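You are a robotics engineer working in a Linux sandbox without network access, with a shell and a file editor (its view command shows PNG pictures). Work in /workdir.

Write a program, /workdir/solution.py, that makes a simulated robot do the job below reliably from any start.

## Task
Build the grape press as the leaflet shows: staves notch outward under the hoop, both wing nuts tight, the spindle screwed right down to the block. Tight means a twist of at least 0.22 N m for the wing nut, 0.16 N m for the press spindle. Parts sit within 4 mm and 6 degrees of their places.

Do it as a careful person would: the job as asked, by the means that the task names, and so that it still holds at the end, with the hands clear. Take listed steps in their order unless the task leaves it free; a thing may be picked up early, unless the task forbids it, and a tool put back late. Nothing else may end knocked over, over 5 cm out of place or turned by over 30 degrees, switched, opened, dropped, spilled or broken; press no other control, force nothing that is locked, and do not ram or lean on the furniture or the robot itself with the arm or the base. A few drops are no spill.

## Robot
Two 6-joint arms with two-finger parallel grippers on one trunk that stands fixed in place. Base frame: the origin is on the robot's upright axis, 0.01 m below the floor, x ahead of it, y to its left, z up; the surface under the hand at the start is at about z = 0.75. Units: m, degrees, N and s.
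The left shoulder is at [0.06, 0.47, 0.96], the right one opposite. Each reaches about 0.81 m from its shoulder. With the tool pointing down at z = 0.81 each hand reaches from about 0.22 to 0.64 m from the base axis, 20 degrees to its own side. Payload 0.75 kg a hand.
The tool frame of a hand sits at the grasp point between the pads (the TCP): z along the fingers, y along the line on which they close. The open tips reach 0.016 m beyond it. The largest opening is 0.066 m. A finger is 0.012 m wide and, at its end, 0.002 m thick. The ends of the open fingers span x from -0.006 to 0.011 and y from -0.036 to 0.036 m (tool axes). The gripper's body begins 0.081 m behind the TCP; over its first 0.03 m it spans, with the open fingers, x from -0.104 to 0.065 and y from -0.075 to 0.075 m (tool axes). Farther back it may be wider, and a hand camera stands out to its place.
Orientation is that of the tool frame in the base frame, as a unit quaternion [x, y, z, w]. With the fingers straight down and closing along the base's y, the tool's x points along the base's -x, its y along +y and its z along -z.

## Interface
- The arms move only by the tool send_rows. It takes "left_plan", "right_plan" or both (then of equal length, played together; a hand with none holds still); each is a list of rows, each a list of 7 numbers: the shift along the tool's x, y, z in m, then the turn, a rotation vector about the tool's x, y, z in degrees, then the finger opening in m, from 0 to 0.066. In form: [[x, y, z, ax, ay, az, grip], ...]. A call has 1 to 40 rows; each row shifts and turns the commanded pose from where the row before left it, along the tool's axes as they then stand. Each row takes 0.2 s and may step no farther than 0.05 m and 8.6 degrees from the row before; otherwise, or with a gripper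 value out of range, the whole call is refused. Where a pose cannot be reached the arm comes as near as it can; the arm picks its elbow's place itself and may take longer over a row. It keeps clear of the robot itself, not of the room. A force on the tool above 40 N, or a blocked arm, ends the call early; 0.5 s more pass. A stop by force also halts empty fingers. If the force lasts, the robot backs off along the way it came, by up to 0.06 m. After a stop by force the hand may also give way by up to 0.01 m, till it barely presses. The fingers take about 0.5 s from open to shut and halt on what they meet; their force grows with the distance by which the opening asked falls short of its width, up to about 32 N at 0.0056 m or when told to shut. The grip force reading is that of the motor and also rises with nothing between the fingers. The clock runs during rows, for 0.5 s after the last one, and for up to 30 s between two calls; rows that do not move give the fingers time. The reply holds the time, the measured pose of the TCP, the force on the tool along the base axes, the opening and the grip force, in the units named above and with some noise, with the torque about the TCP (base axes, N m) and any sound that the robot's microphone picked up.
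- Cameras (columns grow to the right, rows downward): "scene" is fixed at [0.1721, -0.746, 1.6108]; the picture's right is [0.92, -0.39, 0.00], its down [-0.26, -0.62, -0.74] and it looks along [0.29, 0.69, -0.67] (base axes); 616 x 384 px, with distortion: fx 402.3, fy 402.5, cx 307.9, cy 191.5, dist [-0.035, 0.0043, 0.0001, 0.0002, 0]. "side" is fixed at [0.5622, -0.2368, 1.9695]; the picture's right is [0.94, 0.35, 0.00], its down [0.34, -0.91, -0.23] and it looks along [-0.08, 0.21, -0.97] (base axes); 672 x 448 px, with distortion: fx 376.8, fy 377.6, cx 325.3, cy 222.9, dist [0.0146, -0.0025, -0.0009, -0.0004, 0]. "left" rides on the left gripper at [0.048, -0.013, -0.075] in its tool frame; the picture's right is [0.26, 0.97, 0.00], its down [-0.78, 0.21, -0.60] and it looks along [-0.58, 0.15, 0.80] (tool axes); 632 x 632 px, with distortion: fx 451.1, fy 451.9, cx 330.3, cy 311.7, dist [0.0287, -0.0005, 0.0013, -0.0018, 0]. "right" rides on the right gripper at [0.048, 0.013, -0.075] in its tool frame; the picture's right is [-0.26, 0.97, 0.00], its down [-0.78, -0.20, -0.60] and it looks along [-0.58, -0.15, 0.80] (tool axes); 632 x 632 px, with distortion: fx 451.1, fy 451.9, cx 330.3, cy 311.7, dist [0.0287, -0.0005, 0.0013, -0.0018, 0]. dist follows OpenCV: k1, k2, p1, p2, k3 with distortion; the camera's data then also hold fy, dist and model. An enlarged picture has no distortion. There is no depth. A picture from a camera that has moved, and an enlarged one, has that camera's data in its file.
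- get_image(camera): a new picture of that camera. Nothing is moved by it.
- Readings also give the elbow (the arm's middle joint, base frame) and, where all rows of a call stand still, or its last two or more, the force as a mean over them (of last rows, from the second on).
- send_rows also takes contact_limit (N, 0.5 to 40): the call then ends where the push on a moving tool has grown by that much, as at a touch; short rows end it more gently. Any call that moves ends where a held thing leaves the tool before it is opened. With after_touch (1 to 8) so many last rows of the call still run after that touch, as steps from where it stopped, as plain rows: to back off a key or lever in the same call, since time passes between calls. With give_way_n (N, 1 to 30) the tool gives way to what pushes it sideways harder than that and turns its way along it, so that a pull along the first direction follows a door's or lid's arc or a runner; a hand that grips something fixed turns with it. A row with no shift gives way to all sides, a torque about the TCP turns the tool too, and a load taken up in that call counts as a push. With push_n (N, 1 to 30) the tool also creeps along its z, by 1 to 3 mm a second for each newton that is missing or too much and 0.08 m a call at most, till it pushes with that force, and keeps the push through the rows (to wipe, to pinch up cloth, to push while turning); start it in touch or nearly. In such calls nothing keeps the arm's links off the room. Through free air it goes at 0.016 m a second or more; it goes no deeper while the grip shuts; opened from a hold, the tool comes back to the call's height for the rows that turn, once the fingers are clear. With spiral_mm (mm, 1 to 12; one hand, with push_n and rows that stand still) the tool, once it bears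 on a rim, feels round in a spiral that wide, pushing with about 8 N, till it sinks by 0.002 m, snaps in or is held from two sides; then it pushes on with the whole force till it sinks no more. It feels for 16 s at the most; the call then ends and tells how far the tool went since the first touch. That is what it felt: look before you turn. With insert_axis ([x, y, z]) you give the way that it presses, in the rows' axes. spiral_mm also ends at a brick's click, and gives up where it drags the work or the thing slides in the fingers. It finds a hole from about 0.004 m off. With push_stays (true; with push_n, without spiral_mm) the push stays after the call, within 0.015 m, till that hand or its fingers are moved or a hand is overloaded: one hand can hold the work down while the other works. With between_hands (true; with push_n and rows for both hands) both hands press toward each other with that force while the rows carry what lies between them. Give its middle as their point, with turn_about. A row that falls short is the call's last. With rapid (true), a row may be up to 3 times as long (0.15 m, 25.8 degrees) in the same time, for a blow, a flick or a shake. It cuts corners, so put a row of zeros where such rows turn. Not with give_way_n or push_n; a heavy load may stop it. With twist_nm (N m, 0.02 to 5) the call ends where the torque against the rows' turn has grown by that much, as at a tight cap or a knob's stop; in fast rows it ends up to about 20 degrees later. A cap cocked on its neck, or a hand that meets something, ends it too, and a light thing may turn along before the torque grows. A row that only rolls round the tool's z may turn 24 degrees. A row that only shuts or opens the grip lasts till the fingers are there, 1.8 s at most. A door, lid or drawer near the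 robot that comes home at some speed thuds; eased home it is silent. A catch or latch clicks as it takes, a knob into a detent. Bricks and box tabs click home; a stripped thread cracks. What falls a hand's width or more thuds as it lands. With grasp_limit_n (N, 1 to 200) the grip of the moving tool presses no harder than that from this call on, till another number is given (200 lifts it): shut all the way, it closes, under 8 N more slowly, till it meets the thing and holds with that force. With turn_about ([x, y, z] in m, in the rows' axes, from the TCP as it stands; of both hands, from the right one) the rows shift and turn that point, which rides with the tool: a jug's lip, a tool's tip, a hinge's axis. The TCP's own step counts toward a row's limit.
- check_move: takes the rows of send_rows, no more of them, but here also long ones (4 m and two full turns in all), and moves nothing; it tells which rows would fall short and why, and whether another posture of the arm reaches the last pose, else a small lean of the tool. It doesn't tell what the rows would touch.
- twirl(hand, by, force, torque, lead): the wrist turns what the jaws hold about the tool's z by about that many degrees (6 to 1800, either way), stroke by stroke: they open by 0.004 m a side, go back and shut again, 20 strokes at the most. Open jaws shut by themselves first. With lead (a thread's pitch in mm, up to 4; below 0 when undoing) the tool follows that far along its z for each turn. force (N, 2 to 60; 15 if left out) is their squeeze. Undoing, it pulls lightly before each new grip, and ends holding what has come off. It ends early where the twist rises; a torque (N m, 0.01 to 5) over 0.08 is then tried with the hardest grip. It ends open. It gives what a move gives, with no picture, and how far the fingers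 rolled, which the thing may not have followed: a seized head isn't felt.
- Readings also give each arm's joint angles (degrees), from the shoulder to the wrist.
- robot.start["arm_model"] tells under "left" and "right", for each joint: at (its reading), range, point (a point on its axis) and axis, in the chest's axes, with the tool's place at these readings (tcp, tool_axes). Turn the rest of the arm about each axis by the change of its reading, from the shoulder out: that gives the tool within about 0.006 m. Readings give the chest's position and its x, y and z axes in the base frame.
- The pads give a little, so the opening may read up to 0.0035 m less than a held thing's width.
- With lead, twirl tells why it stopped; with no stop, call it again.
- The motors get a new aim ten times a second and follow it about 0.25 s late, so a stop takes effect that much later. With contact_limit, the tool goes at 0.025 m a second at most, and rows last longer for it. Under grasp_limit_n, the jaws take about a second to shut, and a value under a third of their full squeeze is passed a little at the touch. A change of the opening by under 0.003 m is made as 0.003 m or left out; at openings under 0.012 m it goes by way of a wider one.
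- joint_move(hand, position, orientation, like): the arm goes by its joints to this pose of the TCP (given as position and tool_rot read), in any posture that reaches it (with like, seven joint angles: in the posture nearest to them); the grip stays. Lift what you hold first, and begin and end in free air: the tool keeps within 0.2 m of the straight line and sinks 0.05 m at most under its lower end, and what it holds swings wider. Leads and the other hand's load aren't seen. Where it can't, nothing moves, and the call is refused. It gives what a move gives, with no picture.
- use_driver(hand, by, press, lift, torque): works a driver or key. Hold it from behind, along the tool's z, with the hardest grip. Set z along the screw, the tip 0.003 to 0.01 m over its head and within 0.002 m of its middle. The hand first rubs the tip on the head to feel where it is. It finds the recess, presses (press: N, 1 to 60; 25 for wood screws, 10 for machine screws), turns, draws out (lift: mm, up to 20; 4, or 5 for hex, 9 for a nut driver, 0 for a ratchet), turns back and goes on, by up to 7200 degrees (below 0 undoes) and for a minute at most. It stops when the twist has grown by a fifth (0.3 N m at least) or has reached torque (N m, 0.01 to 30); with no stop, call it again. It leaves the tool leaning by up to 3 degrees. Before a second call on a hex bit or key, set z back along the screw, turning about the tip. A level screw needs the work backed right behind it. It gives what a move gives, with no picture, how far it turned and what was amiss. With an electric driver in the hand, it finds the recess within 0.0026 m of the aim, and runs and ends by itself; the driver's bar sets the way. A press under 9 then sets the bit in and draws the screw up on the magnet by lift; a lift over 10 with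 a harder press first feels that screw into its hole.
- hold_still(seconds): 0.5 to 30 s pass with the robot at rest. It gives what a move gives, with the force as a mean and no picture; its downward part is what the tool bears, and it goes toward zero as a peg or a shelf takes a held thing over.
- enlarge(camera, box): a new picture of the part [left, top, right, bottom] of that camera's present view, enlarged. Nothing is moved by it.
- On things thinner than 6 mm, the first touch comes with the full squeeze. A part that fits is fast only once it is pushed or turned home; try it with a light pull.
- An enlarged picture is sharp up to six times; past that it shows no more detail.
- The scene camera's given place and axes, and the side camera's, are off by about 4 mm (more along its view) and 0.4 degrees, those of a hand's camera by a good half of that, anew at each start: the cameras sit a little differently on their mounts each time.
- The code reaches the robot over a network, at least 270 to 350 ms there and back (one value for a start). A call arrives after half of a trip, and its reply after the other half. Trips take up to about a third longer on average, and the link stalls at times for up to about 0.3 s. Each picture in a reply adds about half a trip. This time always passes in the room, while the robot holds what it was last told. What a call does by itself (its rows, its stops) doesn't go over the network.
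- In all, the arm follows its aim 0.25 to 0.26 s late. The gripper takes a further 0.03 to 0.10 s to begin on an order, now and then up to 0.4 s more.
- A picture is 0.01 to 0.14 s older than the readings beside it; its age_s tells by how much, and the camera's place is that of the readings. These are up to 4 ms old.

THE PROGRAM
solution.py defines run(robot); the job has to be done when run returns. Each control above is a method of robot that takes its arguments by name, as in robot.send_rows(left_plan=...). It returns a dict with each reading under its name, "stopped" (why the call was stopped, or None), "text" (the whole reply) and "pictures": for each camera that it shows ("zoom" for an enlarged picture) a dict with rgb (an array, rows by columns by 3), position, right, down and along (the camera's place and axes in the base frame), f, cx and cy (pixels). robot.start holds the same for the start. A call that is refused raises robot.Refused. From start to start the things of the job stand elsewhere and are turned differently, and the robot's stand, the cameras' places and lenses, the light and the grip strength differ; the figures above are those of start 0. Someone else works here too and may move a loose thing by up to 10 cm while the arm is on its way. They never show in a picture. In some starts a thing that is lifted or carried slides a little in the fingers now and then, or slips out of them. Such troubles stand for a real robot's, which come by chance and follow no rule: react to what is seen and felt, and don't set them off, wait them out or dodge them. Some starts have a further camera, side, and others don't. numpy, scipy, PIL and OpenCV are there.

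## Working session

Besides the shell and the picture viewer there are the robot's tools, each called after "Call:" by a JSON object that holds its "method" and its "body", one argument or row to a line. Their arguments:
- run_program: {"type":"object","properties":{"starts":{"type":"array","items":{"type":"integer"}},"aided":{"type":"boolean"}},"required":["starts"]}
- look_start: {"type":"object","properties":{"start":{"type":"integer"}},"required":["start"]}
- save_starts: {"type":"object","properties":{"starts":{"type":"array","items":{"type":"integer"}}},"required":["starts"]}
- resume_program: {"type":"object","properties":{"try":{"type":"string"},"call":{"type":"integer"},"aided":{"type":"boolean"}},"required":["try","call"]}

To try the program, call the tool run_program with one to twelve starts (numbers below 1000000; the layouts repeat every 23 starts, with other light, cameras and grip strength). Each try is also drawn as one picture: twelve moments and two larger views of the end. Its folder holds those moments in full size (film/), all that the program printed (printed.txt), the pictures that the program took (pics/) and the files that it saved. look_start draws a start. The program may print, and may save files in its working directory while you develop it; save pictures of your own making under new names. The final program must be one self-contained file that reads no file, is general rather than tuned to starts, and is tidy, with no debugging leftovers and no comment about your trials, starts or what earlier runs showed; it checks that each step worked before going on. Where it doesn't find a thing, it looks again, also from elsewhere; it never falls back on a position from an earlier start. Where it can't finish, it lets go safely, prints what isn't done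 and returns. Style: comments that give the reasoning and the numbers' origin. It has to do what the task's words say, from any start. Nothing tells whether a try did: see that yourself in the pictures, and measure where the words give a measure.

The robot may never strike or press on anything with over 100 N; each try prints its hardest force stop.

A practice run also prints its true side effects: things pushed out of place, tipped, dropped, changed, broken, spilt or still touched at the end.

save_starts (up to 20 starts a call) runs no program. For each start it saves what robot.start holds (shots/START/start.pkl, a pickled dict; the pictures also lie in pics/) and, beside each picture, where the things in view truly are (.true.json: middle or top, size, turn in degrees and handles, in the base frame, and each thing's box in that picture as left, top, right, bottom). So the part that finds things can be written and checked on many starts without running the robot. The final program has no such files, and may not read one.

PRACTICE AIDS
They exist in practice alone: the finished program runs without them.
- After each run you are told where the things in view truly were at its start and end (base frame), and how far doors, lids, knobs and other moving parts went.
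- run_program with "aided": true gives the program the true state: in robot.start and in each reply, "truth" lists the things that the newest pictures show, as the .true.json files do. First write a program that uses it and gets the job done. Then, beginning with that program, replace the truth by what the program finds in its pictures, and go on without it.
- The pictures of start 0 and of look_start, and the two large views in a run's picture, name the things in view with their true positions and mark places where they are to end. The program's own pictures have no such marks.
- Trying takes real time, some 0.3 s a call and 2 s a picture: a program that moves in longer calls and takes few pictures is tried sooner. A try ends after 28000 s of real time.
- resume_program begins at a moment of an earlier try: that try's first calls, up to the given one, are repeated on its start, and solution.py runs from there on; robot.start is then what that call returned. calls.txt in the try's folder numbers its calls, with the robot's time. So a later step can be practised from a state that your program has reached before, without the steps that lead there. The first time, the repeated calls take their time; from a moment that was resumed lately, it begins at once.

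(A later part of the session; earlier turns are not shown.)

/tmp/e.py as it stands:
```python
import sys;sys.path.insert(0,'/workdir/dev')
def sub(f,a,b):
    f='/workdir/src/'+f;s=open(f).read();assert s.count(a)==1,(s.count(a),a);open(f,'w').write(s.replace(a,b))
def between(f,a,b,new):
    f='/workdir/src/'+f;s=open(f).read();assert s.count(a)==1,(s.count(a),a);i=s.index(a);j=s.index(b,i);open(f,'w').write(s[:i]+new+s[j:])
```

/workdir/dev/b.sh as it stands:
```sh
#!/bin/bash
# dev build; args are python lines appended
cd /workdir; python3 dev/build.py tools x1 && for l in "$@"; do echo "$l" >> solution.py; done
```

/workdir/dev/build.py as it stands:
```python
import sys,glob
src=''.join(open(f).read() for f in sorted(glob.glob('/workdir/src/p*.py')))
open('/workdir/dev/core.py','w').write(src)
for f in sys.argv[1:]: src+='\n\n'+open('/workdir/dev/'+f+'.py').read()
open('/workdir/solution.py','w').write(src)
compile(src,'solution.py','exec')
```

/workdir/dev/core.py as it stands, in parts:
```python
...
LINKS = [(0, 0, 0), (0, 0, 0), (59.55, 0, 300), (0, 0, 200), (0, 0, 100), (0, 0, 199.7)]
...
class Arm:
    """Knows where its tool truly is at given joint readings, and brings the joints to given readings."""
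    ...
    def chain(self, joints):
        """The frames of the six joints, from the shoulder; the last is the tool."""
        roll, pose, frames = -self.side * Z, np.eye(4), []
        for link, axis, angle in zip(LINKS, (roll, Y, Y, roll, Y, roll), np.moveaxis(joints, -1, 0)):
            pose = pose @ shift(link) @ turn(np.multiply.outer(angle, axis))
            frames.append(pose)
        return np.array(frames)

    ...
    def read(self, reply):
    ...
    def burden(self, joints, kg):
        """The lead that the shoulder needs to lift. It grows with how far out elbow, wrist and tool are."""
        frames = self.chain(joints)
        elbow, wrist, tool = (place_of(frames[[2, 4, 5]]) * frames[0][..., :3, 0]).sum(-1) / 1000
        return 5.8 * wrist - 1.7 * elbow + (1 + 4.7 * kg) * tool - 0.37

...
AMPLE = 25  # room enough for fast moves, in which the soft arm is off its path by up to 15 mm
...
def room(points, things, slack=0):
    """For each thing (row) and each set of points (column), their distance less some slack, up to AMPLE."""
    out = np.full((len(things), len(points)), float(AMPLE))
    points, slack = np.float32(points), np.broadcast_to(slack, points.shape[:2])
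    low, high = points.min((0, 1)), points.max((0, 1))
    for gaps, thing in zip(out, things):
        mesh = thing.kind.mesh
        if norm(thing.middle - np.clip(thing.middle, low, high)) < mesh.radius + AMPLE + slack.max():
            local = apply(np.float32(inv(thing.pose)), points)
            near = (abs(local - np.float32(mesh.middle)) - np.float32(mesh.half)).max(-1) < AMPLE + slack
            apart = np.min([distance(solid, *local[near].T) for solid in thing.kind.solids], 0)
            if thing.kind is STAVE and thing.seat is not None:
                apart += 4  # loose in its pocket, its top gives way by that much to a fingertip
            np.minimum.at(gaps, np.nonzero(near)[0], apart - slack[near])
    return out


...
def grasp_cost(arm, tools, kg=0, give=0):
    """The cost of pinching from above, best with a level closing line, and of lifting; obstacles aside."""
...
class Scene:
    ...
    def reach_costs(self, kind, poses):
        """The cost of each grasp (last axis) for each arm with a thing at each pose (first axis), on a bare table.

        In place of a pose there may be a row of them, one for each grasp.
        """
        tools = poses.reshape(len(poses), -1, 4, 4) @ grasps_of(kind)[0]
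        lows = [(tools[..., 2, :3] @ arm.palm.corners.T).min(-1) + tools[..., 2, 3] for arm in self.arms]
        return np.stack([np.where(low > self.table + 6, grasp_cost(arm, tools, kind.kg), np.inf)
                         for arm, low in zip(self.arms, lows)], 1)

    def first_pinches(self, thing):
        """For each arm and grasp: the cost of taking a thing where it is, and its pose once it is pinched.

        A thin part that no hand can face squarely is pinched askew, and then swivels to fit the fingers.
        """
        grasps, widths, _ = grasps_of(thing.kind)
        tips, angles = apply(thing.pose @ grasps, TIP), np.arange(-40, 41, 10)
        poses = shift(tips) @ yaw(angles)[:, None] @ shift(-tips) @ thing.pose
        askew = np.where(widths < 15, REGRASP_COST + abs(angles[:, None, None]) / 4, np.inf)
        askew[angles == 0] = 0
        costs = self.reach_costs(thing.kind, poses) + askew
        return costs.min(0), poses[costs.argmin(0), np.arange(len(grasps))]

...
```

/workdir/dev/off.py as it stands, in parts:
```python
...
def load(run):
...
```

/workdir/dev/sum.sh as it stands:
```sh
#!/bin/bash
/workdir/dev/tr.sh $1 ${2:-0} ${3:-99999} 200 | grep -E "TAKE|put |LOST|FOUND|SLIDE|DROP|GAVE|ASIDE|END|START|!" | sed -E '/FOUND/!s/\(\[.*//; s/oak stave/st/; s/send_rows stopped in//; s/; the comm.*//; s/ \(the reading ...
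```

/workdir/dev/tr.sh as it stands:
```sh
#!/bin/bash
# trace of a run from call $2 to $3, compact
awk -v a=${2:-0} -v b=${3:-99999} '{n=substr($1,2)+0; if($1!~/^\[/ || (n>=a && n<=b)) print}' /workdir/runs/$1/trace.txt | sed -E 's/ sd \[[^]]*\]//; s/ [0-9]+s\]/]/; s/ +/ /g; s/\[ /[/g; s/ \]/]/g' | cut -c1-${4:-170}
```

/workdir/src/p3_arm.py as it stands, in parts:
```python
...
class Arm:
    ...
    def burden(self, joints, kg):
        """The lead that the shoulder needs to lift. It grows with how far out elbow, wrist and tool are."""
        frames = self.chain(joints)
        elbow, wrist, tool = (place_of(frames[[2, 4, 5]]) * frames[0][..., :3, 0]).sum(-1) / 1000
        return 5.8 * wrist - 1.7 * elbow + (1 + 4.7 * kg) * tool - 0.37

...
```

```bash
cat /tmp/o1 /tmp/o2; ps aux | grep plantest | head -5
```

```text
0 [509.  56.] 370s plL24 stL34=7 FELL4 stL34=7 FELL4 stL34=3 FELL3 stL34=3 FELL1 stL34=3 FELL1 stL8=1 FELL3 stL8=2 FELL4 stL14=2 FELL2 stL8=2 stL14> stL34=7 stL14=6 stL34=4 stL34> stL34=0 stL14> stL8=1 stL34> stL34> stL8=5 stL8>~-20 stR14> stL14=3 hoL8 blR46 FELL1 blR46> blL46 beR32 nuR19 sw100 turn96 nuR19> nuL19 sw125 turn160 spR14> spL53 turn115
agent    13624  0.0  0.1   5260  4208 ?        S    06:55   0:00 /bin/bash dev/py plantest.py psHbBnSF 1 0 26 41
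agent    13625  0.0  0.1   5260  4252 ?        S    06:55   0:00 /bin/bash dev/py plantest.py psHbBnSF 1 11 15 2
agent    13909  0.0  0.0   4320  2644 ?        S    07:05   0:00 grep plantest
```

```bash
cd /workdir; pkill -f plantest; timeout -s INT 150 dev/py -m cProfile -o /tmp/prof plantest.py sF 1 11 > /tmp/o 2>&1; pkill -INT -f plantest; sleep 2; dev/py -c "
import pstats;pstats.Stats('/tmp/prof').sort_stats('cumtime').print_stats(22)" | tail -26 | cut -c1-140
```

```text
   ncalls  tottime  percall  cumtime  percall filename:lineno(function)
        5    0.000    0.000  273.120   54.624 /workdir/dev/core.py:1739(fetch)
      102   16.425    0.161  152.451    1.495 /workdir/dev/core.py:1201(plan)
        1    0.000    0.000  149.950  149.950 plantest.py:1(<module>)
        1    0.000    0.000  149.950  149.950 /workdir/dev/core.py:1977(stand_staves)
        1    0.000    0.000  149.119  149.119 /workdir/dev/core.py:1935(install)
        9    0.015    0.002  142.194   15.799 /workdir/dev/core.py:1731(next_carry)
    55050   12.058    0.000   59.205    0.001 /workdir/dev/core.py:981(room)
      207    9.389    0.045   54.842    0.265 /workdir/dev/core.py:1148(reach_costs)
    16743    0.239    0.000   45.374    0.003 /workdir/dev/core.py:1171(obstacle_cost)
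      414    3.079    0.007   36.924    0.089 /workdir/dev/core.py:1014(grasp_cost)
  1769987   33.871    0.000   33.871    0.000 {method 'reduce' of 'numpy.ufunc' objects}
    17128    7.644    0.000   21.880    0.001 /workdir/dev/core.py:738(chain)
      371    1.072    0.003   20.716    0.056 /workdir/dev/core.py:835(burden)
   162374    0.121    0.000   17.129    0.000 {method 'min' of 'numpy.ndarray' objects}
   171669   11.997    0.000   15.910    0.000 /workdir/dev/core.py:52(turn)
   941326    0.366    0.000   14.310    0.000 {method 'max' of 'numpy.ndarray' objects}
    16748    0.081    0.000   13.835    0.001 /workdir/dev/core.py:1101(elbow_room)
    17123    4.286    0.000   12.950    0.001 /workdir/dev/core.py:762(solve)
  1714914    9.555    0.000   12.248    0.000 /workdir/dev/core.py:83(apply)
   488442    5.668    0.000   11.455    0.000 /workdir/dev/core.py:174(distance)
```

```bash
cd /workdir; cat > /tmp/ed5.py <<'E'
exec(open('/tmp/e.py').read())
between('p3_arm.py','''        frames = self.chain(joints)
        elbow, wrist''','''        return 5.8''','''        _, upper, bend, roll, pitch, _ = np.radians(np.moveaxis(joints, -1, 0))
        fore = upper + bend
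        elbow = LINKS[2][0] * np.cos(upper) + LINKS[2][2] * np.sin(upper)
        wrist = elbow + (LINKS[3][2] + LINKS[4][2]) * np.sin(fore)
        tool = wrist + LINKS[5][2] * (np.cos(pitch) * np.sin(fore) + np.sin(pitch) * np.cos(roll) * np.cos(fore))
''')
between('p4_plan.py','''        lows = [(tools''','''    def first_pinches''','''        costs = np.stack([grasp_cost(arm, tools, kind.kg) for arm in self.arms])
        for arm, cost in zip(self.arms, costs):
            fair = np.isfinite(cost)
            lows = (tools[fair][:, 2, :3] @ arm.palm.corners.T).min(-1) + tools[fair][:, 2, 3]
            cost[fair] += np.where(lows > self.table + 6, 0, np.inf)
        return costs.swapaxes(0, 1)

''')
sub('p4_plan.py','''            near = (abs(local - np.float32(mesh.middle)) - np.float32(mesh.half)).max(-1) < AMPLE + slack
''','''            x, y, z = np.moveaxis(abs(local - np.float32(mesh.middle)) - np.float32(mesh.half), -1, 0)
            near = np.maximum(np.maximum(x, y), z) < AMPLE + slack
''')
E
python3 /tmp/ed5.py; cp dev/core.py /tmp/oldcore.py; python3 dev/build.py; dev/py -c "
import sys;sys.path.append('/tmp');import oldcore,core,numpy as np
a=oldcore.Arm.__new__(oldcore.Arm);a.side=1;q=np.random.uniform(-60,60,(5,6));print(a.burden(q,.1)-core.Arm.burden(a,q,.1))"; timeout 200 dev/py plantest.py psHbBnS 1 26 11;  dev/b.sh "HASTY=False" "STOP='pressing plate'" "DROP={'plate':1,'low':0,'rows':30}"
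```

```text
[ -238.13346052 -4007.4086252  -3027.80381487   940.07199194
  2124.77997014]
26 [ 471. -295.] 117s plR24[b2759.3] stR36=5[b2065.5] stR34=4[b2301.4] stR8=3~40[b1688.3] stR34=6[b2209.2] stR8=2~-40[b2334.2] stR34=7[b2318.6] stL34>[b3021.8] stR34=0[b1197.7] stL14>~-30[b1735.9] stR34=1[b1724.2] **no hand ** blR46[b1177.4] beR32[b2874.0] nuR19[b1115.8] sw0 **no hand ** spR14>~20[b2340.8] spR53[b1385.3] **no hand **
```

Call:
{"method": "run_program", "body": {
  "starts": [0,3],
  "aided": true
}}

```text
start 0: the program ran to its end; ended at 92 s after 62 calls; force stops 0; side effects: none; picture: runs/039_start0/film.png
truly, at the start (base frame, m): oak stave middle [0.621, 0.494, 0.797], turned -146.0 degrees; oak stave middle [0.477, 0.391, 0.797], turned 177.0 degrees; oak stave middle [0.474, 0.326, 0.797], turned 177.0 degrees; oak stave middle [0.386, 0.227, 0.797], turned 55.0 degrees; oak stave middle [0.746, 0.49, 0.797], turned 73.0 degrees; oak stave middle [0.567, 0.386, 0.797], turned 177.0 degrees; oak stave middle [0.563, 0.321, 0.797], turned 177.0 degrees; oak stave middle [0.668, 0.208, 0.797], turned 56.0 degrees; iron hoop middle [0.693, 0.353, 0.757], turned -82.0 degrees; pressing plate middle [0.325, -0.058, 0.77], turned -65.0 degrees; pressing block middle [0.529, -0.184, 0.792], turned -65.0 degrees; press beam middle [0.641, -0.332, 0.761], turned -85.0 degrees; wing nut middle [0.303, -0.242, 0.761], turned 141.0 degrees; wing nut middle [0.401, -0.303, 0.761], turned 139.0 degrees; press spindle middle [0.505, -0.289, 0.767], turned -140.0 degrees
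truly, at the end (base frame, m): oak stave middle [0.621, 0.494, 0.797], turned -146.0 degrees; oak stave middle [0.477, 0.391, 0.797], turned 177.0 degrees; oak stave middle [0.474, 0.326, 0.797], turned 177.0 degrees; oak stave middle [0.386, 0.227, 0.797], turned 55.0 degrees; oak stave middle [0.746, 0.49, 0.797], turned 73.0 degrees; oak stave middle [0.567, 0.386, 0.797], turned 177.0 degrees; oak stave middle [0.563, 0.321, 0.797], turned 177.0 degrees; oak stave middle [0.668, 0.208, 0.797], turned 56.0 degrees; iron hoop middle [0.693, 0.353, 0.757], turned -82.0 degrees; pressing plate middle [0.325, -0.058, 0.77], turned -65.0 degrees; pressing block middle [0.529, -0.184, 0.792], turned -65.0 degrees; press beam middle [0.641, -0.332, 0.761], turned -85.0 degrees; wing nut middle [0.303, -0.242, 0.761], turned 141.0 degrees; wing nut middle [0.401, -0.303, 0.761], turned 139.0 degrees; press spindle middle [0.505, -0.289, 0.767], turned -140.0 degrees
Stopped: the left arm could not be calibrated on the press base. Not done: finding the parts, the plate, the staves, the hoop, the block, the beam, the wing nuts, the spindle.

start 3: the program ran to its end; ended at 210 s after 102 calls; force stops 5, the hardest at 64 N; side effects: none; picture: runs/039_start3/film.png
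truly, at the start (base frame, m): oak stave middle [0.429, 0.333, 0.782], turned -146.0 degrees; oak stave middle [0.299, 0.231, 0.782], turned -106.0 degrees; oak stave middle [0.4, 0.253, 0.782], turned 96.0 degrees; oak stave middle [0.456, 0.116, 0.782], turned 176.0 degrees; oak stave middle [0.573, 0.385, 0.782], turned -111.0 degrees; oak stave middle [0.555, 0.239, 0.782], turned 176.0 degrees; oak stave middle [0.551, 0.174, 0.782], turned 176.0 degrees; oak stave middle [0.546, 0.109, 0.782], turned 176.0 degrees; iron hoop middle [0.716, 0.203, 0.741], turned -13.0 degrees; pressing plate middle [0.624, -0.19, 0.755], turned 66.0 degrees; pressing block middle [0.598, -0.305, 0.777], turned 92.0 degrees; press beam middle [0.689, -0.507, 0.745], turned -106.0 degrees; wing nut middle [0.359, -0.27, 0.746], turned -50.0 degrees; wing nut middle [0.282, -0.554, 0.746], turned -12.0 degrees; press spindle middle [0.552, -0.46, 0.752], turned 86.0 degrees
truly, at the end (base frame, m): oak stave middle [0.429, 0.333, 0.782], turned -146.0 degrees; oak stave middle [0.31, 0.28, 0.742], turned 76.0 degrees; oak stave middle [0.39, 0.306, 0.741], turned -169.0 degrees; oak stave middle [0.456, 0.116, 0.782], turned 176.0 degrees; oak stave middle [0.573, 0.385, 0.782], turned -111.0 degrees; oak stave middle [0.555, 0.239, 0.782], turned 176.0 degrees; oak stave middle [0.551, 0.174, 0.782], turned 176.0 degrees; oak stave middle [0.546, 0.109, 0.782], turned 176.0 degrees; iron hoop middle [0.716, 0.203, 0.741], turned -13.0 degrees; pressing plate middle [0.624, -0.19, 0.755], turned 66.0 degrees; pressing block middle [0.598, -0.305, 0.777], turned 92.0 degrees; press beam middle [0.689, -0.507, 0.745], turned -106.0 degrees; wing nut middle [0.359, -0.27,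 0.746], turned -50.0 degrees; wing nut middle [0.282, -0.554, 0.746], turned -12.0 degrees; press spindle middle [0.552, -0.46, 0.752], turned 86.0 degrees
Stopped: the right arm could not be calibrated on the press base. Not done: finding the parts, the plate, the staves, the hoop, the block, the beam, the wing nuts, the spindle.
```

```bash
cd /workdir; python3 - <<'E'
exec(open('/tmp/e.py').read())
sub('p3_arm.py','return 5.8 * wrist - 1.7 * elbow + (1 + 4.7 * kg) * tool - 0.37','return (5.8 * wrist - 1.7 * elbow + (1 + 4.7 * kg) * tool) / 1000 - 0.37')
E
python3 dev/build.py; dev/py -c "
import sys;sys.path.append('/tmp');import oldcore,core,numpy as np
a=oldcore.Arm.__new__(oldcore.Arm);a.side=1;q=np.random.uniform(-60,60,(5,6));print(a.burden(q,.1)-core.Arm.burden(a,q,.1))"; (dev/py plantest.py psHbBnS 1 26 & dev/py plantest.py psHbBnS 1 11; wait);  dev/b.sh "HASTY=False" "STOP='pressing plate'" "DROP={'plate':1,'low':0,'rows':30}"
```

```text
[ 0.0000000e+00  0.0000000e+00  0.0000000e+00 -4.4408921e-16
 -8.8817842e-16]
26 [ 471. -295.] 59s plR24 stR8=1 stR34=7 stR8=0 stR34=3 stR34=5 stR34=6 stL14> stR8=2 stL34> stR8=4 **no hand ** blR46 beR32 nuR19 sw180 turn180 nuR19 sw160 turn180 spR14> spR53 turn180
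11 [565. -28.] 60s plR24 stL34=7[E43] stR8=6 stL14> stR34=1 stL14=5 stL14=2 stL14> stR34=0 stL34=3 stL8=4[E44] hoL4> hoR8 blR46 beR32[b3.8] nuR19 sw115 turn109 nuR19> nuL19 sw95 turn95 spR14> spR53 turn80
```

Call:
{"method": "run_program", "body": {
  "starts": [0,3],
  "aided": true
}}

```text
start 0: the program ran to its end; ended at 326 s after 167 calls; force stops 0; side effects: none; picture: runs/040_start0/film.png
truly, at the start (base frame, m): oak stave middle [0.621, 0.494, 0.797], turned -146.0 degrees; oak stave middle [0.477, 0.391, 0.797], turned 177.0 degrees; oak stave middle [0.474, 0.326, 0.797], turned 177.0 degrees; oak stave middle [0.386, 0.227, 0.797], turned 55.0 degrees; oak stave middle [0.746, 0.49, 0.797], turned 73.0 degrees; oak stave middle [0.567, 0.386, 0.797], turned 177.0 degrees; oak stave middle [0.563, 0.321, 0.797], turned 177.0 degrees; oak stave middle [0.668, 0.208, 0.797], turned 56.0 degrees; iron hoop middle [0.693, 0.353, 0.757], turned -82.0 degrees; pressing plate middle [0.325, -0.058, 0.77], turned -65.0 degrees; pressing block middle [0.529, -0.184, 0.792], turned -65.0 degrees; press beam middle [0.641, -0.332, 0.761], turned -85.0 degrees; wing nut middle [0.303, -0.242, 0.761], turned 141.0 degrees; wing nut middle [0.401, -0.303, 0.761], turned 139.0 degrees; press spindle middle [0.505, -0.289, 0.767], turned -140.0 degrees
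truly, at the end (base frame, m): oak stave middle [0.621, 0.494, 0.797], turned -146.0 degrees; oak stave middle [0.477, 0.391, 0.797], turned 177.0 degrees; oak stave middle [0.474, 0.326, 0.797], turned 177.0 degrees; oak stave middle [0.386, 0.227, 0.797], turned 55.0 degrees; oak stave middle [0.746, 0.49, 0.797], turned 73.0 degrees; oak stave middle [0.567, 0.386, 0.797], turned 177.0 degrees; oak stave middle [0.563, 0.321, 0.797], turned 177.0 degrees; oak stave middle [0.668, 0.208, 0.797], turned 56.0 degrees; iron hoop middle [0.693, 0.353, 0.757], turned -82.0 degrees; pressing plate middle [0.503, 0.045, 0.824], turned 43.0 degrees; pressing block middle [0.529, -0.184, 0.792], turned -65.0 degrees; press beam middle [0.641, -0.332, 0.761], turned -85.0 degrees; wing nut middle [0.303, -0.242, 0.761], turned 141.0 degrees; wing nut middle [0.401, -0.303, 0.761], turned 139.0 degrees; press spindle middle [0.505, -0.289, 0.767], turned -140.0 degrees
lost pressing plate 117
Stopped: dev stop. Not done: the plate, the staves, the hoop, the block, the beam, the wing nuts, the spindle.

start 3: the program ran to its end; ended at 321 s after 166 calls; force stops 0; side effects: none; picture: runs/040_start3/film.png
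truly, at the start (base frame, m): oak stave middle [0.429, 0.333, 0.782], turned -146.0 degrees; oak stave middle [0.299, 0.231, 0.782], turned -106.0 degrees; oak stave middle [0.4, 0.253, 0.782], turned 96.0 degrees; oak stave middle [0.456, 0.116, 0.782], turned 176.0 degrees; oak stave middle [0.573, 0.385, 0.782], turned -111.0 degrees; oak stave middle [0.555, 0.239, 0.782], turned 176.0 degrees; oak stave middle [0.551, 0.174, 0.782], turned 176.0 degrees; oak stave middle [0.546, 0.109, 0.782], turned 176.0 degrees; iron hoop middle [0.716, 0.203, 0.741], turned -13.0 degrees; pressing plate middle [0.624, -0.19, 0.755], turned 66.0 degrees; pressing block middle [0.598, -0.305, 0.777], turned 92.0 degrees; press beam middle [0.689, -0.507, 0.745], turned -106.0 degrees; wing nut middle [0.359, -0.27, 0.746], turned -50.0 degrees; wing nut middle [0.282, -0.554, 0.746], turned -12.0 degrees; press spindle middle [0.552, -0.46, 0.752], turned 86.0 degrees
truly, at the end (base frame, m): oak stave middle [0.429, 0.333, 0.782], turned -146.0 degrees; oak stave middle [0.299, 0.231, 0.782], turned -106.0 degrees; oak stave middle [0.4, 0.253, 0.782], turned 96.0 degrees; oak stave middle [0.456, 0.116, 0.782], turned 176.0 degrees; oak stave middle [0.573, 0.385, 0.782], turned -111.0 degrees; oak stave middle [0.555, 0.239, 0.782], turned 176.0 degrees; oak stave middle [0.551, 0.174, 0.782], turned 176.0 degrees; oak stave middle [0.546, 0.109, 0.782], turned 176.0 degrees; iron hoop middle [0.716, 0.203, 0.741], turned -13.0 degrees; pressing plate middle [0.486, -0.099, 0.809], turned 40.0 degrees; pressing block middle [0.598, -0.305, 0.777], turned 92.0 degrees; press beam middle [0.689, -0.507, 0.745], turned -106.0 degrees; wing nut middle [0.359, -0.27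, 0.746], turned -50.0 degrees; wing nut middle [0.282, -0.554, 0.746], turned -12.0 degrees; press spindle middle [0.552, -0.46, 0.752], turned 86.0 degrees
lost pressing plate 119
Stopped: dev stop. Not done: the plate, the staves, the hoop, the block, the beam, the wing nuts, the spindle.
```

```bash
cd /workdir; dev/sum.sh 040_start0; dev/sum.sh 040_start3; python3 - <<'E'
import pickle,re
# rows between grip and first lower for staves
for s in (3,25):
    L=pickle.load(open(f'/workdir/runs/038_start{s}/log.pkl','rb'));g=None;o=[]
    for l in open(f'/workdir/runs/038_start{s}/trace.txt'):
        if not l.startswith('['): continue
        c=int(l[1:].split()[0])
        if 'grip 0' in l: g=c
        if ' lower ' in l and g:
            o.append([len(v) for x in L[g+1:c] for k,v in x[1].items() if k.endswith('plan')]);g=None
    print(*o[1:6],sep='\n')
E
```

```text
[105] pressing plate left 24 swivel 0 [0. 0. 28.] tilt 30 cost 0.3 final True at [-172.7 -115. -0. 0.1 3.] 
[116] DROP
[117] ! send_rows heard: thud
[117] LOST pressing plate [-135. -83.2 89.2 9.4 25.9] ['put', 'hover', 'drive', 'travel', 'follow', 'send']
[131] FOUND pressing plate [-168.6 -114.5 -0.2 0.2 2.] ([0.33, -0.05, 0.77], -63.0, 0, [0.75, 0.79])
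[137] pressing plate left 24 swivel 0 [0. 0. 28.] tilt 30 cost 0.3 final True at [-168.1 -115.7 0.1 0.1 0.1]  >12
[167] END real 403 cpu 108

[105] pressing plate right 24 swivel 0 [0. 0. 28.] tilt 30 cost 0.3 final True at [144.6 -80.2 -0.4 0.2 5.6] 
[118] DROP
[119] LOST pressing plate [-2.6 1.7 122.7 0.6 -44.8] ['put', 'hover', 'drive', 'travel', 'follow', 'send']
[133] FOUND pressing plate [14.2 -11.7 54.6 0.4 -0.3] ([0.49, -0.11, 0.80], 24.0, 0, [0.78, 0.83])
[137] pressing plate right 24 swivel 0 [-0. 0. 28.] tilt 30 cost 0.3 final True at [14.4 -12.3 53.7 0.1 0.5]  >11
[166] END real 304 cpu 89
[5, 13, 2, 2, 2, 4]
[5, 23, 4, 2, 2, 2, 4, 2, 2, 2, 2, 2, 2, 2]
[5, 12, 2, 4]
[5, 23, 2, 2, 2, 2, 2, 4]
[5, 38, 2, 4, 2, 2]
[5, 38, 4, 2, 2, 2, 4]
[5, 28, 2, 2, 2, 2, 2, 2, 4, 2, 2]
[5, 37, 4, 2, 2, 2, 4, 2, 2, 2, 2, 2, 2, 2]
[5, 34, 2, 2, 4, 9, 2, 4, 2, 2, 2]
[5, 31, 4, 2, 2, 2, 4, 2, 2, 2, 2]
```

```bash
cd /workdir; dev/b.sh "HASTY=True" "SKIP=True" "STOP='iron hoop'" "DROP={'stave':1,'low':.25,'rows':46}"
```

```text
(no output)
```

Call:
{"method": "run_program", "body": {
  "starts": [1,5,8,12,15,17],
  "aided": true
}}

```text
start 1: the program ran to its end; ended at 2682 s after 1453 calls; force stops 0; side effects: none; picture: runs/041_start1/film.png
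truly, at the start (base frame, m): oak stave middle [0.326, 0.436, 0.797], turned -163.0 degrees; oak stave middle [0.276, 0.226, 0.797], turned -103.0 degrees; oak stave middle [0.365, 0.233, 0.797], turned 142.0 degrees; oak stave middle [0.452, 0.187, 0.797], turned -168.0 degrees; oak stave middle [0.461, 0.479, 0.797], turned -45.0 degrees; oak stave middle [0.571, 0.313, 0.797], turned -179.0 degrees; oak stave middle [0.572, 0.248, 0.797], turned -179.0 degrees; oak stave middle [0.573, 0.183, 0.797], turned -179.0 degrees; iron hoop middle [0.707, 0.293, 0.756], turned -30.0 degrees; pressing plate middle [0.462, -0.225, 0.77], turned 104.0 degrees; pressing block middle [0.626, -0.189, 0.792], turned -120.0 degrees; press beam middle [0.709, -0.31, 0.76], turned 92.0 degrees; wing nut middle [0.555, -0.256, 0.761], turned 44.0 degrees; wing nut middle [0.404, -0.383, 0.761], turned -72.0 degrees; press spindle middle [0.563, -0.331, 0.767], turned 27.0 degrees
truly, at the end (base frame, m): oak stave middle [0.531, 0.026, 0.833], turned 90.0 degrees; oak stave middle [0.571, -0.068, 0.833], turned -43.0 degrees; oak stave middle [0.295, -0.002, 0.756], turned -49.0 degrees; oak stave middle [0.533, -0.105, 0.84], turned -90.0 degrees; oak stave middle [0.261, -0.094, 0.756], turned -146.0 degrees; oak stave middle [0.493, -0.07, 0.833], turned -134.0 degrees; oak stave middle [0.57, 0.01, 0.833], turned 46.0 degrees; oak stave middle [0.587, -0.028, 0.833], turned 2.0 degrees; iron hoop middle [0.707, 0.293, 0.756], turned -30.0 degrees; pressing plate middle [0.531, -0.026, 0.824], turned -178.0 degrees; pressing block middle [0.626, -0.189, 0.792], turned -120.0 degrees; press beam middle [0.709, -0.31, 0.76], turned 92.0 degrees; wing nut middle [0.555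, -0.256, 0.761], turned 44.0 degrees; wing nut middle [0.404, -0.383, 0.761], turned -72.0 degrees; press spindle middle [0.563, -0.331, 0.767], turned 27.0 degrees
lost oak stave 153
lost oak stave 224
lost oak stave 368
lost oak stave 461
gave up 475 dev: not found nearby
lost oak stave 493
lost oak stave 525
lost oak stave 609
gave up 623 dev: not found nearby
lost oak stave 644
lost oak stave 1278
lost oak stave 1376
lost oak stave 1437
gave up 1451 the oak stave does not go into its place
Stopped: dev stop. Not done: the staves, the hoop, the block, the beam, the wing nuts, the spindle.

start 5: the program ran to its end; ended at 364 s after 151 calls; force stops 0; side effects: none; picture: runs/041_start5/film.png
truly, at the start (base frame, m): oak stave middle [0.367, 0.458, 0.797], turned -58.0 degrees; oak stave middle [0.38, 0.334, 0.797], turned -149.0 degrees; oak stave middle [0.415, 0.368, 0.797], turned -174.0 degrees; oak stave middle [0.443, 0.25, 0.797], turned -3.0 degrees; oak stave middle [0.55, 0.543, 0.797], turned -33.0 degrees; oak stave middle [0.498, 0.443, 0.797], turned -174.0 degrees; oak stave middle [0.505, 0.378, 0.797], turned -174.0 degrees; oak stave middle [0.512, 0.314, 0.797], turned -174.0 degrees; iron hoop middle [0.604, 0.369, 0.757], turned 4.0 degrees; pressing plate middle [0.367, -0.197, 0.77], turned -122.0 degrees; pressing block middle [0.471, -0.127, 0.792], turned 112.0 degrees; press beam middle [0.718, -0.266, 0.761], turned 102.0 degrees; wing nut middle [0.501, -0.259, 0.761], turned 79.0 degrees; wing nut middle [0.405, -0.368, 0.761], turned -159.0 degrees; press spindle middle [0.606, -0.197, 0.767], turned 149.0 degrees
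truly, at the end (base frame, m): oak stave middle [0.367, 0.458, 0.797], turned -58.0 degrees; oak stave middle [0.38, 0.334, 0.797], turned -149.0 degrees; oak stave middle [0.415, 0.368, 0.797], turned -174.0 degrees; oak stave middle [0.443, 0.25, 0.797], turned -3.0 degrees; oak stave middle [0.55, 0.543, 0.797], turned -33.0 degrees; oak stave middle [0.498, 0.443, 0.797], turned -174.0 degrees; oak stave middle [0.505, 0.378, 0.797], turned -174.0 degrees; oak stave middle [0.512, 0.314, 0.797], turned -174.0 degrees; iron hoop middle [0.604, 0.369, 0.757], turned 4.0 degrees; pressing plate middle [0.367, -0.197, 0.77], turned -122.0 degrees; pressing block middle [0.471, -0.127, 0.792], turned 112.0 degrees; press beam middle [0.718, -0.266, 0.761], turned 102.0 degrees; wing nut middle [0.501, -0.259, 0.761], turned 79.0 degrees; wing nut middle [0.405, -0.368, 0.761], turned -159.0 degrees; press spindle middle [0.606, -0.197, 0.767], turned 149.0 degrees
lost press beam 135
Stopped: dev: not found nearby. Not done: the plate, the staves, the hoop, the block, the beam, the wing nuts, the spindle.

start 8: the program ran to its end; ended at 2211 s after 972 calls; force stops 0; side effects: none; picture: runs/041_start8/film.png
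truly, at the start (base frame, m): oak stave middle [0.429, 0.303, 0.787], turned -175.0 degrees; oak stave middle [0.458, 0.253, 0.787], turned -179.0 degrees; oak stave middle [0.293, 0.098, 0.787], turned 29.0 degrees; oak stave middle [0.411, 0.098, 0.787], turned -119.0 degrees; oak stave middle [0.596, 0.341, 0.787], turned -177.0 degrees; oak stave middle [0.548, 0.255, 0.787], turned -179.0 degrees; oak stave middle [0.549, 0.19, 0.787], turned -179.0 degrees; oak stave middle [0.627, 0.102, 0.787], turned -71.0 degrees; iron hoop middle [0.659, 0.215, 0.747], turned 1.0 degrees; pressing plate middle [0.251, -0.416, 0.76], turned 116.0 degrees; pressing block middle [0.426, -0.313, 0.782], turned -88.0 degrees; press beam middle [0.69, -0.339, 0.751], turned -95.0 degrees; wing nut middle [0.379, -0.435, 0.751], turned 113.0 degrees; wing nut middle [0.442, -0.486, 0.751], turned 31.0 degrees; press spindle middle [0.597, -0.374, 0.757], turned 89.0 degrees
truly, at the end (base frame, m): oak stave middle [0.436, 0.061, 0.77], turned -75.0 degrees; oak stave middle [0.455, -0.089, 0.823], turned -179.0 degrees; oak stave middle [0.419, 0.073, 0.747], turned -94.0 degrees; oak stave middle [0.508, -0.033, 0.823], turned 91.0 degrees; oak stave middle [0.565, -0.087, 0.823], turned 1.0 degrees; oak stave middle [0.472, -0.128, 0.823], turned -134.0 degrees; oak stave middle [0.469, -0.05, 0.823], turned 136.0 degrees; oak stave middle [0.511, -0.143, 0.823], turned -90.0 degrees; iron hoop middle [0.659, 0.215, 0.747], turned 1.0 degrees; pressing plate middle [0.509, -0.087, 0.814], turned -8.0 degrees; pressing block middle [0.426, -0.313, 0.782], turned -88.0 degrees; press beam middle [0.69, -0.339, 0.751], turned -95.0 degrees; wing nut middle [0.379, -0.435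, 0.751], turned 113.0 degrees; wing nut middle [0.442, -0.486, 0.751], turned 31.0 degrees; press spindle middle [0.597, -0.374, 0.757], turned 89.0 degrees
lost oak stave 187
lost oak stave 205
lost oak stave 272
lost oak stave 335
lost oak stave 353
gave up 371 no hand can bring the oak stave to its place
lost oak stave 392
lost oak stave 420
lost oak stave 513
lost oak stave 535
lost oak stave 557
lost oak stave 579
lost oak stave 601
lost oak stave 623
lost oak stave 645
lost oak stave 667
lost oak stave 689
lost oak stave 711
lost oak stave 733
lost oak stave 755
gave up 769 the oak stave does not go into its place
lost oak stave 789
lost oak stave 869
Stopped: dev stop. Not done: the staves, the hoop, the block, the beam, the wing nuts, the spindle.

start 12: the program ran to its end; ended at 2009 s after 1072 calls; force stops 0; side effects: none; picture: runs/041_start12/film.png
truly, at the start (base frame, m): oak stave middle [0.329, 0.242, 0.778], turned 89.0 degrees; oak stave middle [0.43, 0.295, 0.778], turned -110.0 degrees; oak stave middle [0.294, 0.102, 0.778], turned -93.0 degrees; oak stave middle [0.49, 0.125, 0.778], turned 179.0 degrees; oak stave middle [0.555, 0.4, 0.778], turned -156.0 degrees; oak stave middle [0.582, 0.253, 0.778], turned 179.0 degrees; oak stave middle [0.581, 0.188, 0.778], turned 179.0 degrees; oak stave middle [0.448, 0.091, 0.778], turned 159.0 degrees; iron hoop middle [0.719, 0.242, 0.737], turned -9.0 degrees; pressing plate middle [0.505, -0.338, 0.751], turned 81.0 degrees; pressing block middle [0.656, -0.247, 0.773], turned 63.0 degrees; press beam middle [0.636, -0.486, 0.741], turned -83.0 degrees; wing nut middle [0.377, -0.321, 0.742], turned 99.0 degrees; wing nut middle [0.317, -0.35, 0.742], turned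 -6.0 degrees; press spindle middle [0.53, -0.448, 0.748], turned 106.0 degrees
truly, at the end (base frame, m): oak stave middle [0.493, -0.049, 0.814], turned 134.0 degrees; oak stave middle [0.531, -0.143, 0.814], turned -91.0 degrees; oak stave middle [0.532, -0.034, 0.814], turned 89.0 degrees; oak stave middle [0.475, -0.18, 0.78], turned -114.0 degrees; oak stave middle [0.492, -0.127, 0.814], turned -135.0 degrees; oak stave middle [0.571, -0.05, 0.814], turned 44.0 degrees; oak stave middle [0.569, -0.128, 0.814], turned -47.0 degrees; oak stave middle [0.476, -0.087, 0.814], turned 179.0 degrees; iron hoop middle [0.719, 0.242, 0.737], turned -9.0 degrees; pressing plate middle [0.532, -0.087, 0.805], turned 127.0 degrees; pressing block middle [0.656, -0.247, 0.773], turned 63.0 degrees; press beam middle [0.636, -0.486, 0.741], turned -83.0 degrees; wing nut middle [0.377, -0.321, 0.742], turned 99.0 degrees; wing nut middle [0.317, -0.35, 0.742], turned -6.0 degrees; press spindle middle [0.53, -0.448, 0.748], turned 106.0 degrees
lost oak stave 181
lost oak stave 286
gave up 300 dev: not found nearby
lost oak stave 313
lost oak stave 424
lost oak stave 448
lost oak stave 546
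lost oak stave 567
lost oak stave 662
lost oak stave 756
lost oak stave 875
lost oak stave 995
Stopped: dev stop. Not done: the staves, the hoop, the block, the beam, the wing nuts, the spindle.

start 15: the program ran to its end; ended at 1071 s after 553 calls; force stops 3, the hardest at 40 N; side effects: none; picture: runs/041_start15/film.png
truly, at the start (base frame, m): oak stave middle [0.367, 0.232, 0.792], turned 96.0 degrees; oak stave middle [0.522, 0.309, 0.792], turned 178.0 degrees; oak stave middle [0.37, 0.18, 0.792], turned -179.0 degrees; oak stave middle [0.303, 0.064, 0.792], turned -111.0 degrees; oak stave middle [0.596, 0.407, 0.792], turned 88.0 degrees; oak stave middle [0.612, 0.306, 0.792], turned 178.0 degrees; oak stave middle [0.61, 0.241, 0.792], turned 178.0 degrees; oak stave middle [0.548, 0.112, 0.792], turned 58.0 degrees; iron hoop middle [0.721, 0.295, 0.752], turned 17.0 degrees; pressing plate middle [0.512, -0.232, 0.765], turned 17.0 degrees; pressing block middle [0.619, -0.293, 0.787], turned 162.0 degrees; press beam middle [0.764, -0.451, 0.756], turned 81.0 degrees; wing nut middle [0.349, -0.427, 0.756], turned -152.0 degrees; wing nut middle [0.596, -0.455, 0.756], turned -118.0 degrees; press spindle middle [0.544, -0.362, 0.762], turned -87.0 degrees
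truly, at the end (base frame, m): oak stave middle [0.437, 0.23, 0.752], turned 20.0 degrees; oak stave middle [0.467, 0.348, 0.761], turned -144.0 degrees; oak stave middle [0.302, 0.201, 0.752], turned 80.0 degrees; oak stave middle [0.361, 0.041, 0.762], turned -110.0 degrees; oak stave middle [0.613, -0.037, 0.828], turned -1.0 degrees; oak stave middle [0.597, 0.003, 0.828], turned 43.0 degrees; oak stave middle [0.595, -0.075, 0.828], turned -47.0 degrees; oak stave middle [0.478, 0.133, 0.752], turned 172.0 degrees; iron hoop middle [0.721, 0.295, 0.752], turned 17.0 degrees; pressing plate middle [0.557, -0.035, 0.819], turned -42.0 degrees; pressing block middle [0.619, -0.293, 0.787], turned 162.0 degrees; press beam middle [0.764, -0.451, 0.756], turned 81.0 degrees; wing nut middle [0.349, -0.427, 0.756], turned -152.0 degrees; wing nut middle [0.596, -0.455, 0.756], turned -118.0 degrees; press spindle middle [0.544, -0.362, 0.762], turned -87.0 degrees
lost oak stave 188
lost oak stave 308
lost oak stave 410
gave up 424 dev: not found nearby
lost oak stave 438
lost oak stave 467
gave up 551 no hand can bring the oak stave to its place
gave up 553 no hand can bring the oak stave to its place
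gave up 553 no hand can bring the oak stave to its place
gave up 553 no hand can bring the oak stave to its place
gave up 553 no hand can bring the oak stave to its place
Stopped: dev stop. Not done: the staves, the hoop, the block, the beam, the wing nuts, the spindle.

start 17: the program ran to its end; ended at 1381 s after 750 calls; force stops 0; side effects: none; picture: runs/041_start17/film.png
truly, at the start (base frame, m): oak stave middle [0.575, 0.519, 0.792], turned -55.0 degrees; oak stave middle [0.346, 0.319, 0.792], turned -119.0 degrees; oak stave middle [0.43, 0.334, 0.792], turned 73.0 degrees; oak stave middle [0.327, 0.198, 0.792], turned -138.0 degrees; oak stave middle [0.612, 0.426, 0.792], turned 175.0 degrees; oak stave middle [0.606, 0.361, 0.792], turned 175.0 degrees; oak stave middle [0.6, 0.297, 0.792], turned 175.0 degrees; oak stave middle [0.595, 0.232, 0.792], turned 175.0 degrees; iron hoop middle [0.745, 0.325, 0.752], turned -1.0 degrees; pressing plate middle [0.362, -0.3, 0.765], turned 151.0 degrees; pressing block middle [0.576, -0.172, 0.787], turned -87.0 degrees; press beam middle [0.686, -0.383, 0.756], turned -94.0 degrees; wing nut middle [0.424, -0.171, 0.756], turned -70.0 degrees; wing nut middle [0.431, -0.45, 0.756], turned 84.0 degrees; press spindle middle [0.582, -0.358, 0.762], turned 62.0 degrees
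truly, at the end (base frame, m): oak stave middle [0.566, -0.018, 0.828], turned -50.0 degrees; oak stave middle [0.476, 0.029, 0.828], turned 174.0 degrees; oak stave middle [0.536, 0.079, 0.828], turned 85.0 degrees; oak stave middle [0.586, 0.02, 0.828], turned -6.0 degrees; oak stave middle [0.573, 0.06, 0.828], turned 40.0 degrees; oak stave middle [0.663, 0.347, 0.752], turned 82.0 degrees; oak stave middle [0.526, -0.031, 0.828], turned -96.0 degrees; oak stave middle [0.496, 0.066, 0.828], turned 129.0 degrees; iron hoop middle [0.325, -0.097, 0.752], turned -30.0 degrees; pressing plate middle [0.532, 0.023, 0.819], turned 50.0 degrees; pressing block middle [0.576, -0.172, 0.787], turned -87.0 degrees; press beam middle [0.686, -0.383, 0.756], turned -94.0 degrees; wing nut middle [0.424, -0.171, 0.756], turned -70.0 degrees; wing nut middle [0.431, -0.45, 0.756], turned 84.0 degrees; press spindle middle [0.582, -0.358, 0.762], turned 62.0 degrees
lost oak stave 208
lost oak stave 271
lost oak stave 349
lost oak stave 410
lost oak stave 477
lost oak stave 507
lost oak stave 590
lost oak stave 664
gave up 748 no hand can bring the oak stave to its place
Stopped: dev stop. Not done: the staves, the hoop, the block, the beam, the wing nuts, the spindle.
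```

```bash
cd /workdir; for s in 1 5 8; do echo "== $s"; dev/sum.sh 041_start$s | grep -v "heard\|DROP" | sed -E "s/swivel 0 //; s/'(travel|follow|send|fetch|drive|put|settle)',? ?//g; s/final //; s/\.[0-9]( |\])/\1/g" | cut -c1-125 | awk '!s[substr($0,7,38)]++'; done
```

```text
== 1

[106] pressing plate right 24 [-0. 0. 28.] tilt 37 cost 0 True at [-73 -194 0 0 -2]  >13
[143] st left 34 [-4 0. 89.] tilt 52 cost 4 True at [-61 511 0 0 -41] 
[153] LOST st [81 259 115 13 -47] ['hover', ]
[167] FOUND st [128. 414 6 89 78] ([0.69, 0.40, 0.75], 111.0, 90, [0.74, 0.76])
[171] st left 34 [-4 0. 89.] tilt 53 cost 4 True at [-250 260 0 0 -104.]  >23
[214] st left 13 [-0 -9. 73.] tilt 37 cost 10 True at [-161 262 -0 0 141] 
[224] LOST st [-143 256. 152 6 150] ['hover', ]
[238] FOUND st [-249 329 6 90. 53] ([0.31, 0.26, 0.75], 55.0, 90, [0.74, 0.76])
[278] st left 13 [-0 9. 73.] tilt 30 cost 10 False at [45 276 -1. 0. 179.] 
[314] st right 34 [-4 0. 89.] tilt 45 cost 2 True at [-237 33 -0 0 103.]  >25
[360] st left 8 [-3. 6. 88] tilt 45 cost 14 True at [-197 468 -0 0 -163] 
[368] LOST st [-196 470 45 0 -164] ['take', ]
[382] FOUND st [-197 469 0 0 -167] ([0.32, 0.43, 0.79], -166.0, 0, [0.74, 0.84])
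[427] st left 8 [-3. -6. 88] tilt 30 cost 14 False at [-74 217 -0 0 -169] 
[450] st right 8 [-3. 6. 88] tilt 30 cost 6 True at [-241 34 -1. 0 -105] 
[461] LOST st [1 -54 100 0 -89] ['hover', 'bring', ]
[475] GAVE UP dev: not found nearby
[493] !  row 5 (left hand): the held thing left the tool
[493] LOST st [47 213 48 0 -180.] ['take', ]
[507] FOUND st [53. 209 25 90 78] ([0.53, 0.18, 0.77], 83.0, 90, [0.76, 0.78])
[515] st left 34 [-4 0. 89.] tilt 23 cost 17 False at [53. 209 25. 90 75] 
[525] LOST st [-198 -132 136 89 37] ['set_down', 'hover', ]
[539] FOUND st [-213 -42 6 90. -162] ([0.33, -0.12, 0.75], -164.0, 90, [0.74, 0.76])
[547] st right 34 [-4 0. 89.] tilt 30 cost 9 True at [-188. -136. 7. 90 -159]  >22
[596] st left 34 [-1 0. 74.] tilt 2 cost 22 False at [-171 271 6 89 59] 
[609] LOST st [-274. 1. 12 90. -43] ['set_down', 'bring', ]
[635] st left 34 [-1 0. 74.] tilt 38 cost 20 False at [128 414 7. 89 102] 
[644] LOST st [127 414 52 89 106] ['take', ]
[658] FOUND st [127 414 6 89 91] ([0.69, 0.40, 0.75], 111.0, 90, [0.74, 0.76])
[693] st left 34 [-4 0. 89.] tilt 15 cost 12 False at [-250 142 6 90 -79] 
[717] st right 8 [-3. 6. 88] tilt 30 cost 0 True at [-212 -86 -0 0 -122] 
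[777] put False 51
[777] ASIDE st
[792] st right 8 [-3. 0. 88] tilt 30 cost 0 True at [-208 -90 -0 0 -118] 
[857] put False 56
[1011] put False 57
[1011] ASIDE st
[1026] st right 8 [-3. 0. 88] tilt 30 cost 0 True at [-211 -85 -0 0 -120] 
[1091] put False 56
[1193] put False 53
[1261] put False 46
[1278] LOST st [-193 -107 -1. 0. -121] ['inspect']
[1292] FOUND st [-186 -101. 6 90. -27] ([0.36, -0.08, 0.75], 129.0, 90, [0.74, 0.76])
[1300] st right 34 [-1 0. 74.] tilt 8 cost 4 True at [-186. -100. 6 90. -14] 
[1376] LOST st [-239 41 -1. 0. -76] ['inspect']
[1390] FOUND st [-253 58 7 89 -99] ([0.25, 0.06, 0.75], 118.0, 90, [0.74, 0.76])
[1400] st right 34 [-1 0. 12.] tilt 30 cost 16 False at [-254. 58 7 89 -116] 
[1426] st right 34 [-1 0. 74.] tilt 8 cost 3 True at [-199 -133 6 90 46] 
[1437] !  row 6 (right hand): the held thing left the tool
[1437] LOST st [-198 -133 124 89 -61] ['hover', ]
[1451] FOUND st [-244 -99 5 89 -165] ([0.26, -0.09, 0.75], -146.0, 90, [0.74, 0.76])
[1451] GAVE UP the st does not go into its place
[1453] END real 2529 cpu 436
== 5

[135] LOST press beam [183 -386 0 0 5] ['inspect']
[151] END real 824 cpu 262
== 8

[106] pressing plate right 24 [-0. 0. 28.] tilt 23 cost 0 True at [-265 -322 0. 0 -0]  >16
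[141] pressing plate right 24 [0. 0. 28.] tilt 30 cost 0 True at [1 0 53 0 -120]  >11
[175] st right 34 [-4 0. 89.] tilt 30 cost 0 True at [-212 190 -0 0 27] 
[187] LOST st [30 48 219 3 44] ['hover', ]
[201] FOUND st [-93. 203 6 89 -139] ([0.40, 0.16, 0.74], 99.0, 90, [0.74, 0.75])
[205] LOST st [-95 188 -0 0 -119] ['inspect']
[219] FOUND st [-40 159 6 90 -80.] ([0.41, 0.07, 0.74], -94.0, 90, [0.73, 0.75])
[223] st left 34 [-4 0. 89.] tilt 38 cost 8 True at [43 277 0 0 -178]  >21
[264] st left 8 [-3. -6. 88] tilt 52 cost 8 True at [96 425 -0 0. -177] 
[272] LOST st [95 426 44 0 -176] ['take', ]
[286] FOUND st [98 428 7 90. -96] ([0.64, 0.34, 0.74], 6.0, 90, [0.74, 0.75])
[290] st left 8 [-3. -6. 88] tilt 53 cost 8 True at [46 340 0 0 179]  >15
[323] st left 8 [-3. 6. 88] tilt 45 cost 8 True at [-72 393 -0 0 -175] 
[335] LOST st [-53 -0 209. 6 -179] ['hover', ]
[349] FOUND st [-47. 15 23 19 175] ([0.46, -0.05, 0.82], 136.0, 0, [0.77, 0.87])
[353] LOST st [-47. 15 23 19 175] ['inspect']
[367] FOUND st [-46 15 22 20. 175] ([0.46, -0.05, 0.82], 136.0, 0, [0.77, 0.87])
[371] GAVE UP no hand can bring the st to its place
[392] LOST st [-55 0 82 0 -179] ['bring', ]
[406] FOUND st [-55. 0. 36. 0 180.] ([0.45, -0.08, 0.82], -179.0, 0, [0.77, 0.87])
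[412] st left 34 [-4 0. 89.] tilt 45 cost 9 False at [121 188 0 0 -71] 
[420] LOST st [120 188. 49 0 -72] ['take', ]
[434] FOUND st [121 188 -0 0 -71] ([0.62, 0.10, 0.78], -71.0, 0, [0.74, 0.83])
[464] st right 8 [-3. 6. 88] tilt 30 cost 0 True at [-220 93 -1 0 -106]  >24
[513] LOST st [-40 159 6 90 -80.] ['inspect']
[527] FOUND st [-40 159 6 90. -98] ([0.41, 0.07, 0.74], -94.0, 90, [0.73, 0.75])
[535] LOST st [-40 159 6 90. -98] ['inspect']
[549] FOUND st [-40 159 6 90. -101] ([0.41, 0.07, 0.74], -94.0, 90, [0.73, 0.75])
[557] LOST st [-40 159 6 90. -101] ['inspect']
[571] FOUND st [-40 159 6 90. -99.] ([0.41, 0.07, 0.74], -94.0, 90, [0.73, 0.75])
[579] LOST st [-40 159 6 90. -99.] ['inspect']
[593] FOUND st [-40 159 6 89 -104] ([0.41, 0.07, 0.74], -94.0, 90, [0.73, 0.75])
[601] LOST st [-40 159 6 89 -104] ['inspect']
[615] FOUND st [-40 159 6 90. -103] ([0.41, 0.07, 0.74], -94.0, 90, [0.73, 0.75])
[623] LOST st [-40 159 6 90. -103] ['inspect']
[637] FOUND st [-40 159 6 90. -100] ([0.41, 0.07, 0.74], -94.0, 90, [0.73, 0.75])
[645] LOST st [-40 159 6 90. -100] ['inspect']
[659] FOUND st [-40 159 6 90. -97] ([0.41, 0.07, 0.74], -94.0, 90, [0.73, 0.75])
[667] LOST st [-40 159 6 90. -97] ['inspect']
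[725] FOUND st [-40 159 6 90. -99] ([0.41, 0.07, 0.74], -94.0, 90, [0.73, 0.75])
[733] LOST st [-40 159 6 90. -99] ['inspect']
[769] FOUND st [-40 159 6 90. -102.] ([0.41, 0.07, 0.74], -94.0, 90, [0.73, 0.75])
[769] GAVE UP the st does not go into its place
[779] st left 34 [-4 0. 89.] tilt 8 cost 12 True at [-92 204. 7 90 152] 
[789] LOST st [-90 203. 55. 89 -166.] ['take', ]
[803] FOUND st [-94 203 6 90 108] ([0.40, 0.16, 0.74], 99.0, 90, [0.74, 0.75])
[811] st left 34 [-1 0. 74.] tilt 8 cost 11 True at [-93 204 7 90 158]  >24
[859] st left 34 [-1 -0. 74.] tilt 23 cost 22 False at [100 427 7 89 -147] 
[869] LOST st [98 427 55 89 -155] ['take', ]
[883] FOUND st [98 428. 7 89 -131] ([0.64, 0.34, 0.74], 7.0, 90, [0.74, 0.75])
[916] st left 34 [-1 -0. 74.] tilt 15 cost 13 False at [-263 82 6 90 77] 
[940] st right 34 [-4 0. 89.] tilt 38 cost 2 True at [-217 182 -0 0 11]  >16
[972] END real 2391 cpu 516
```

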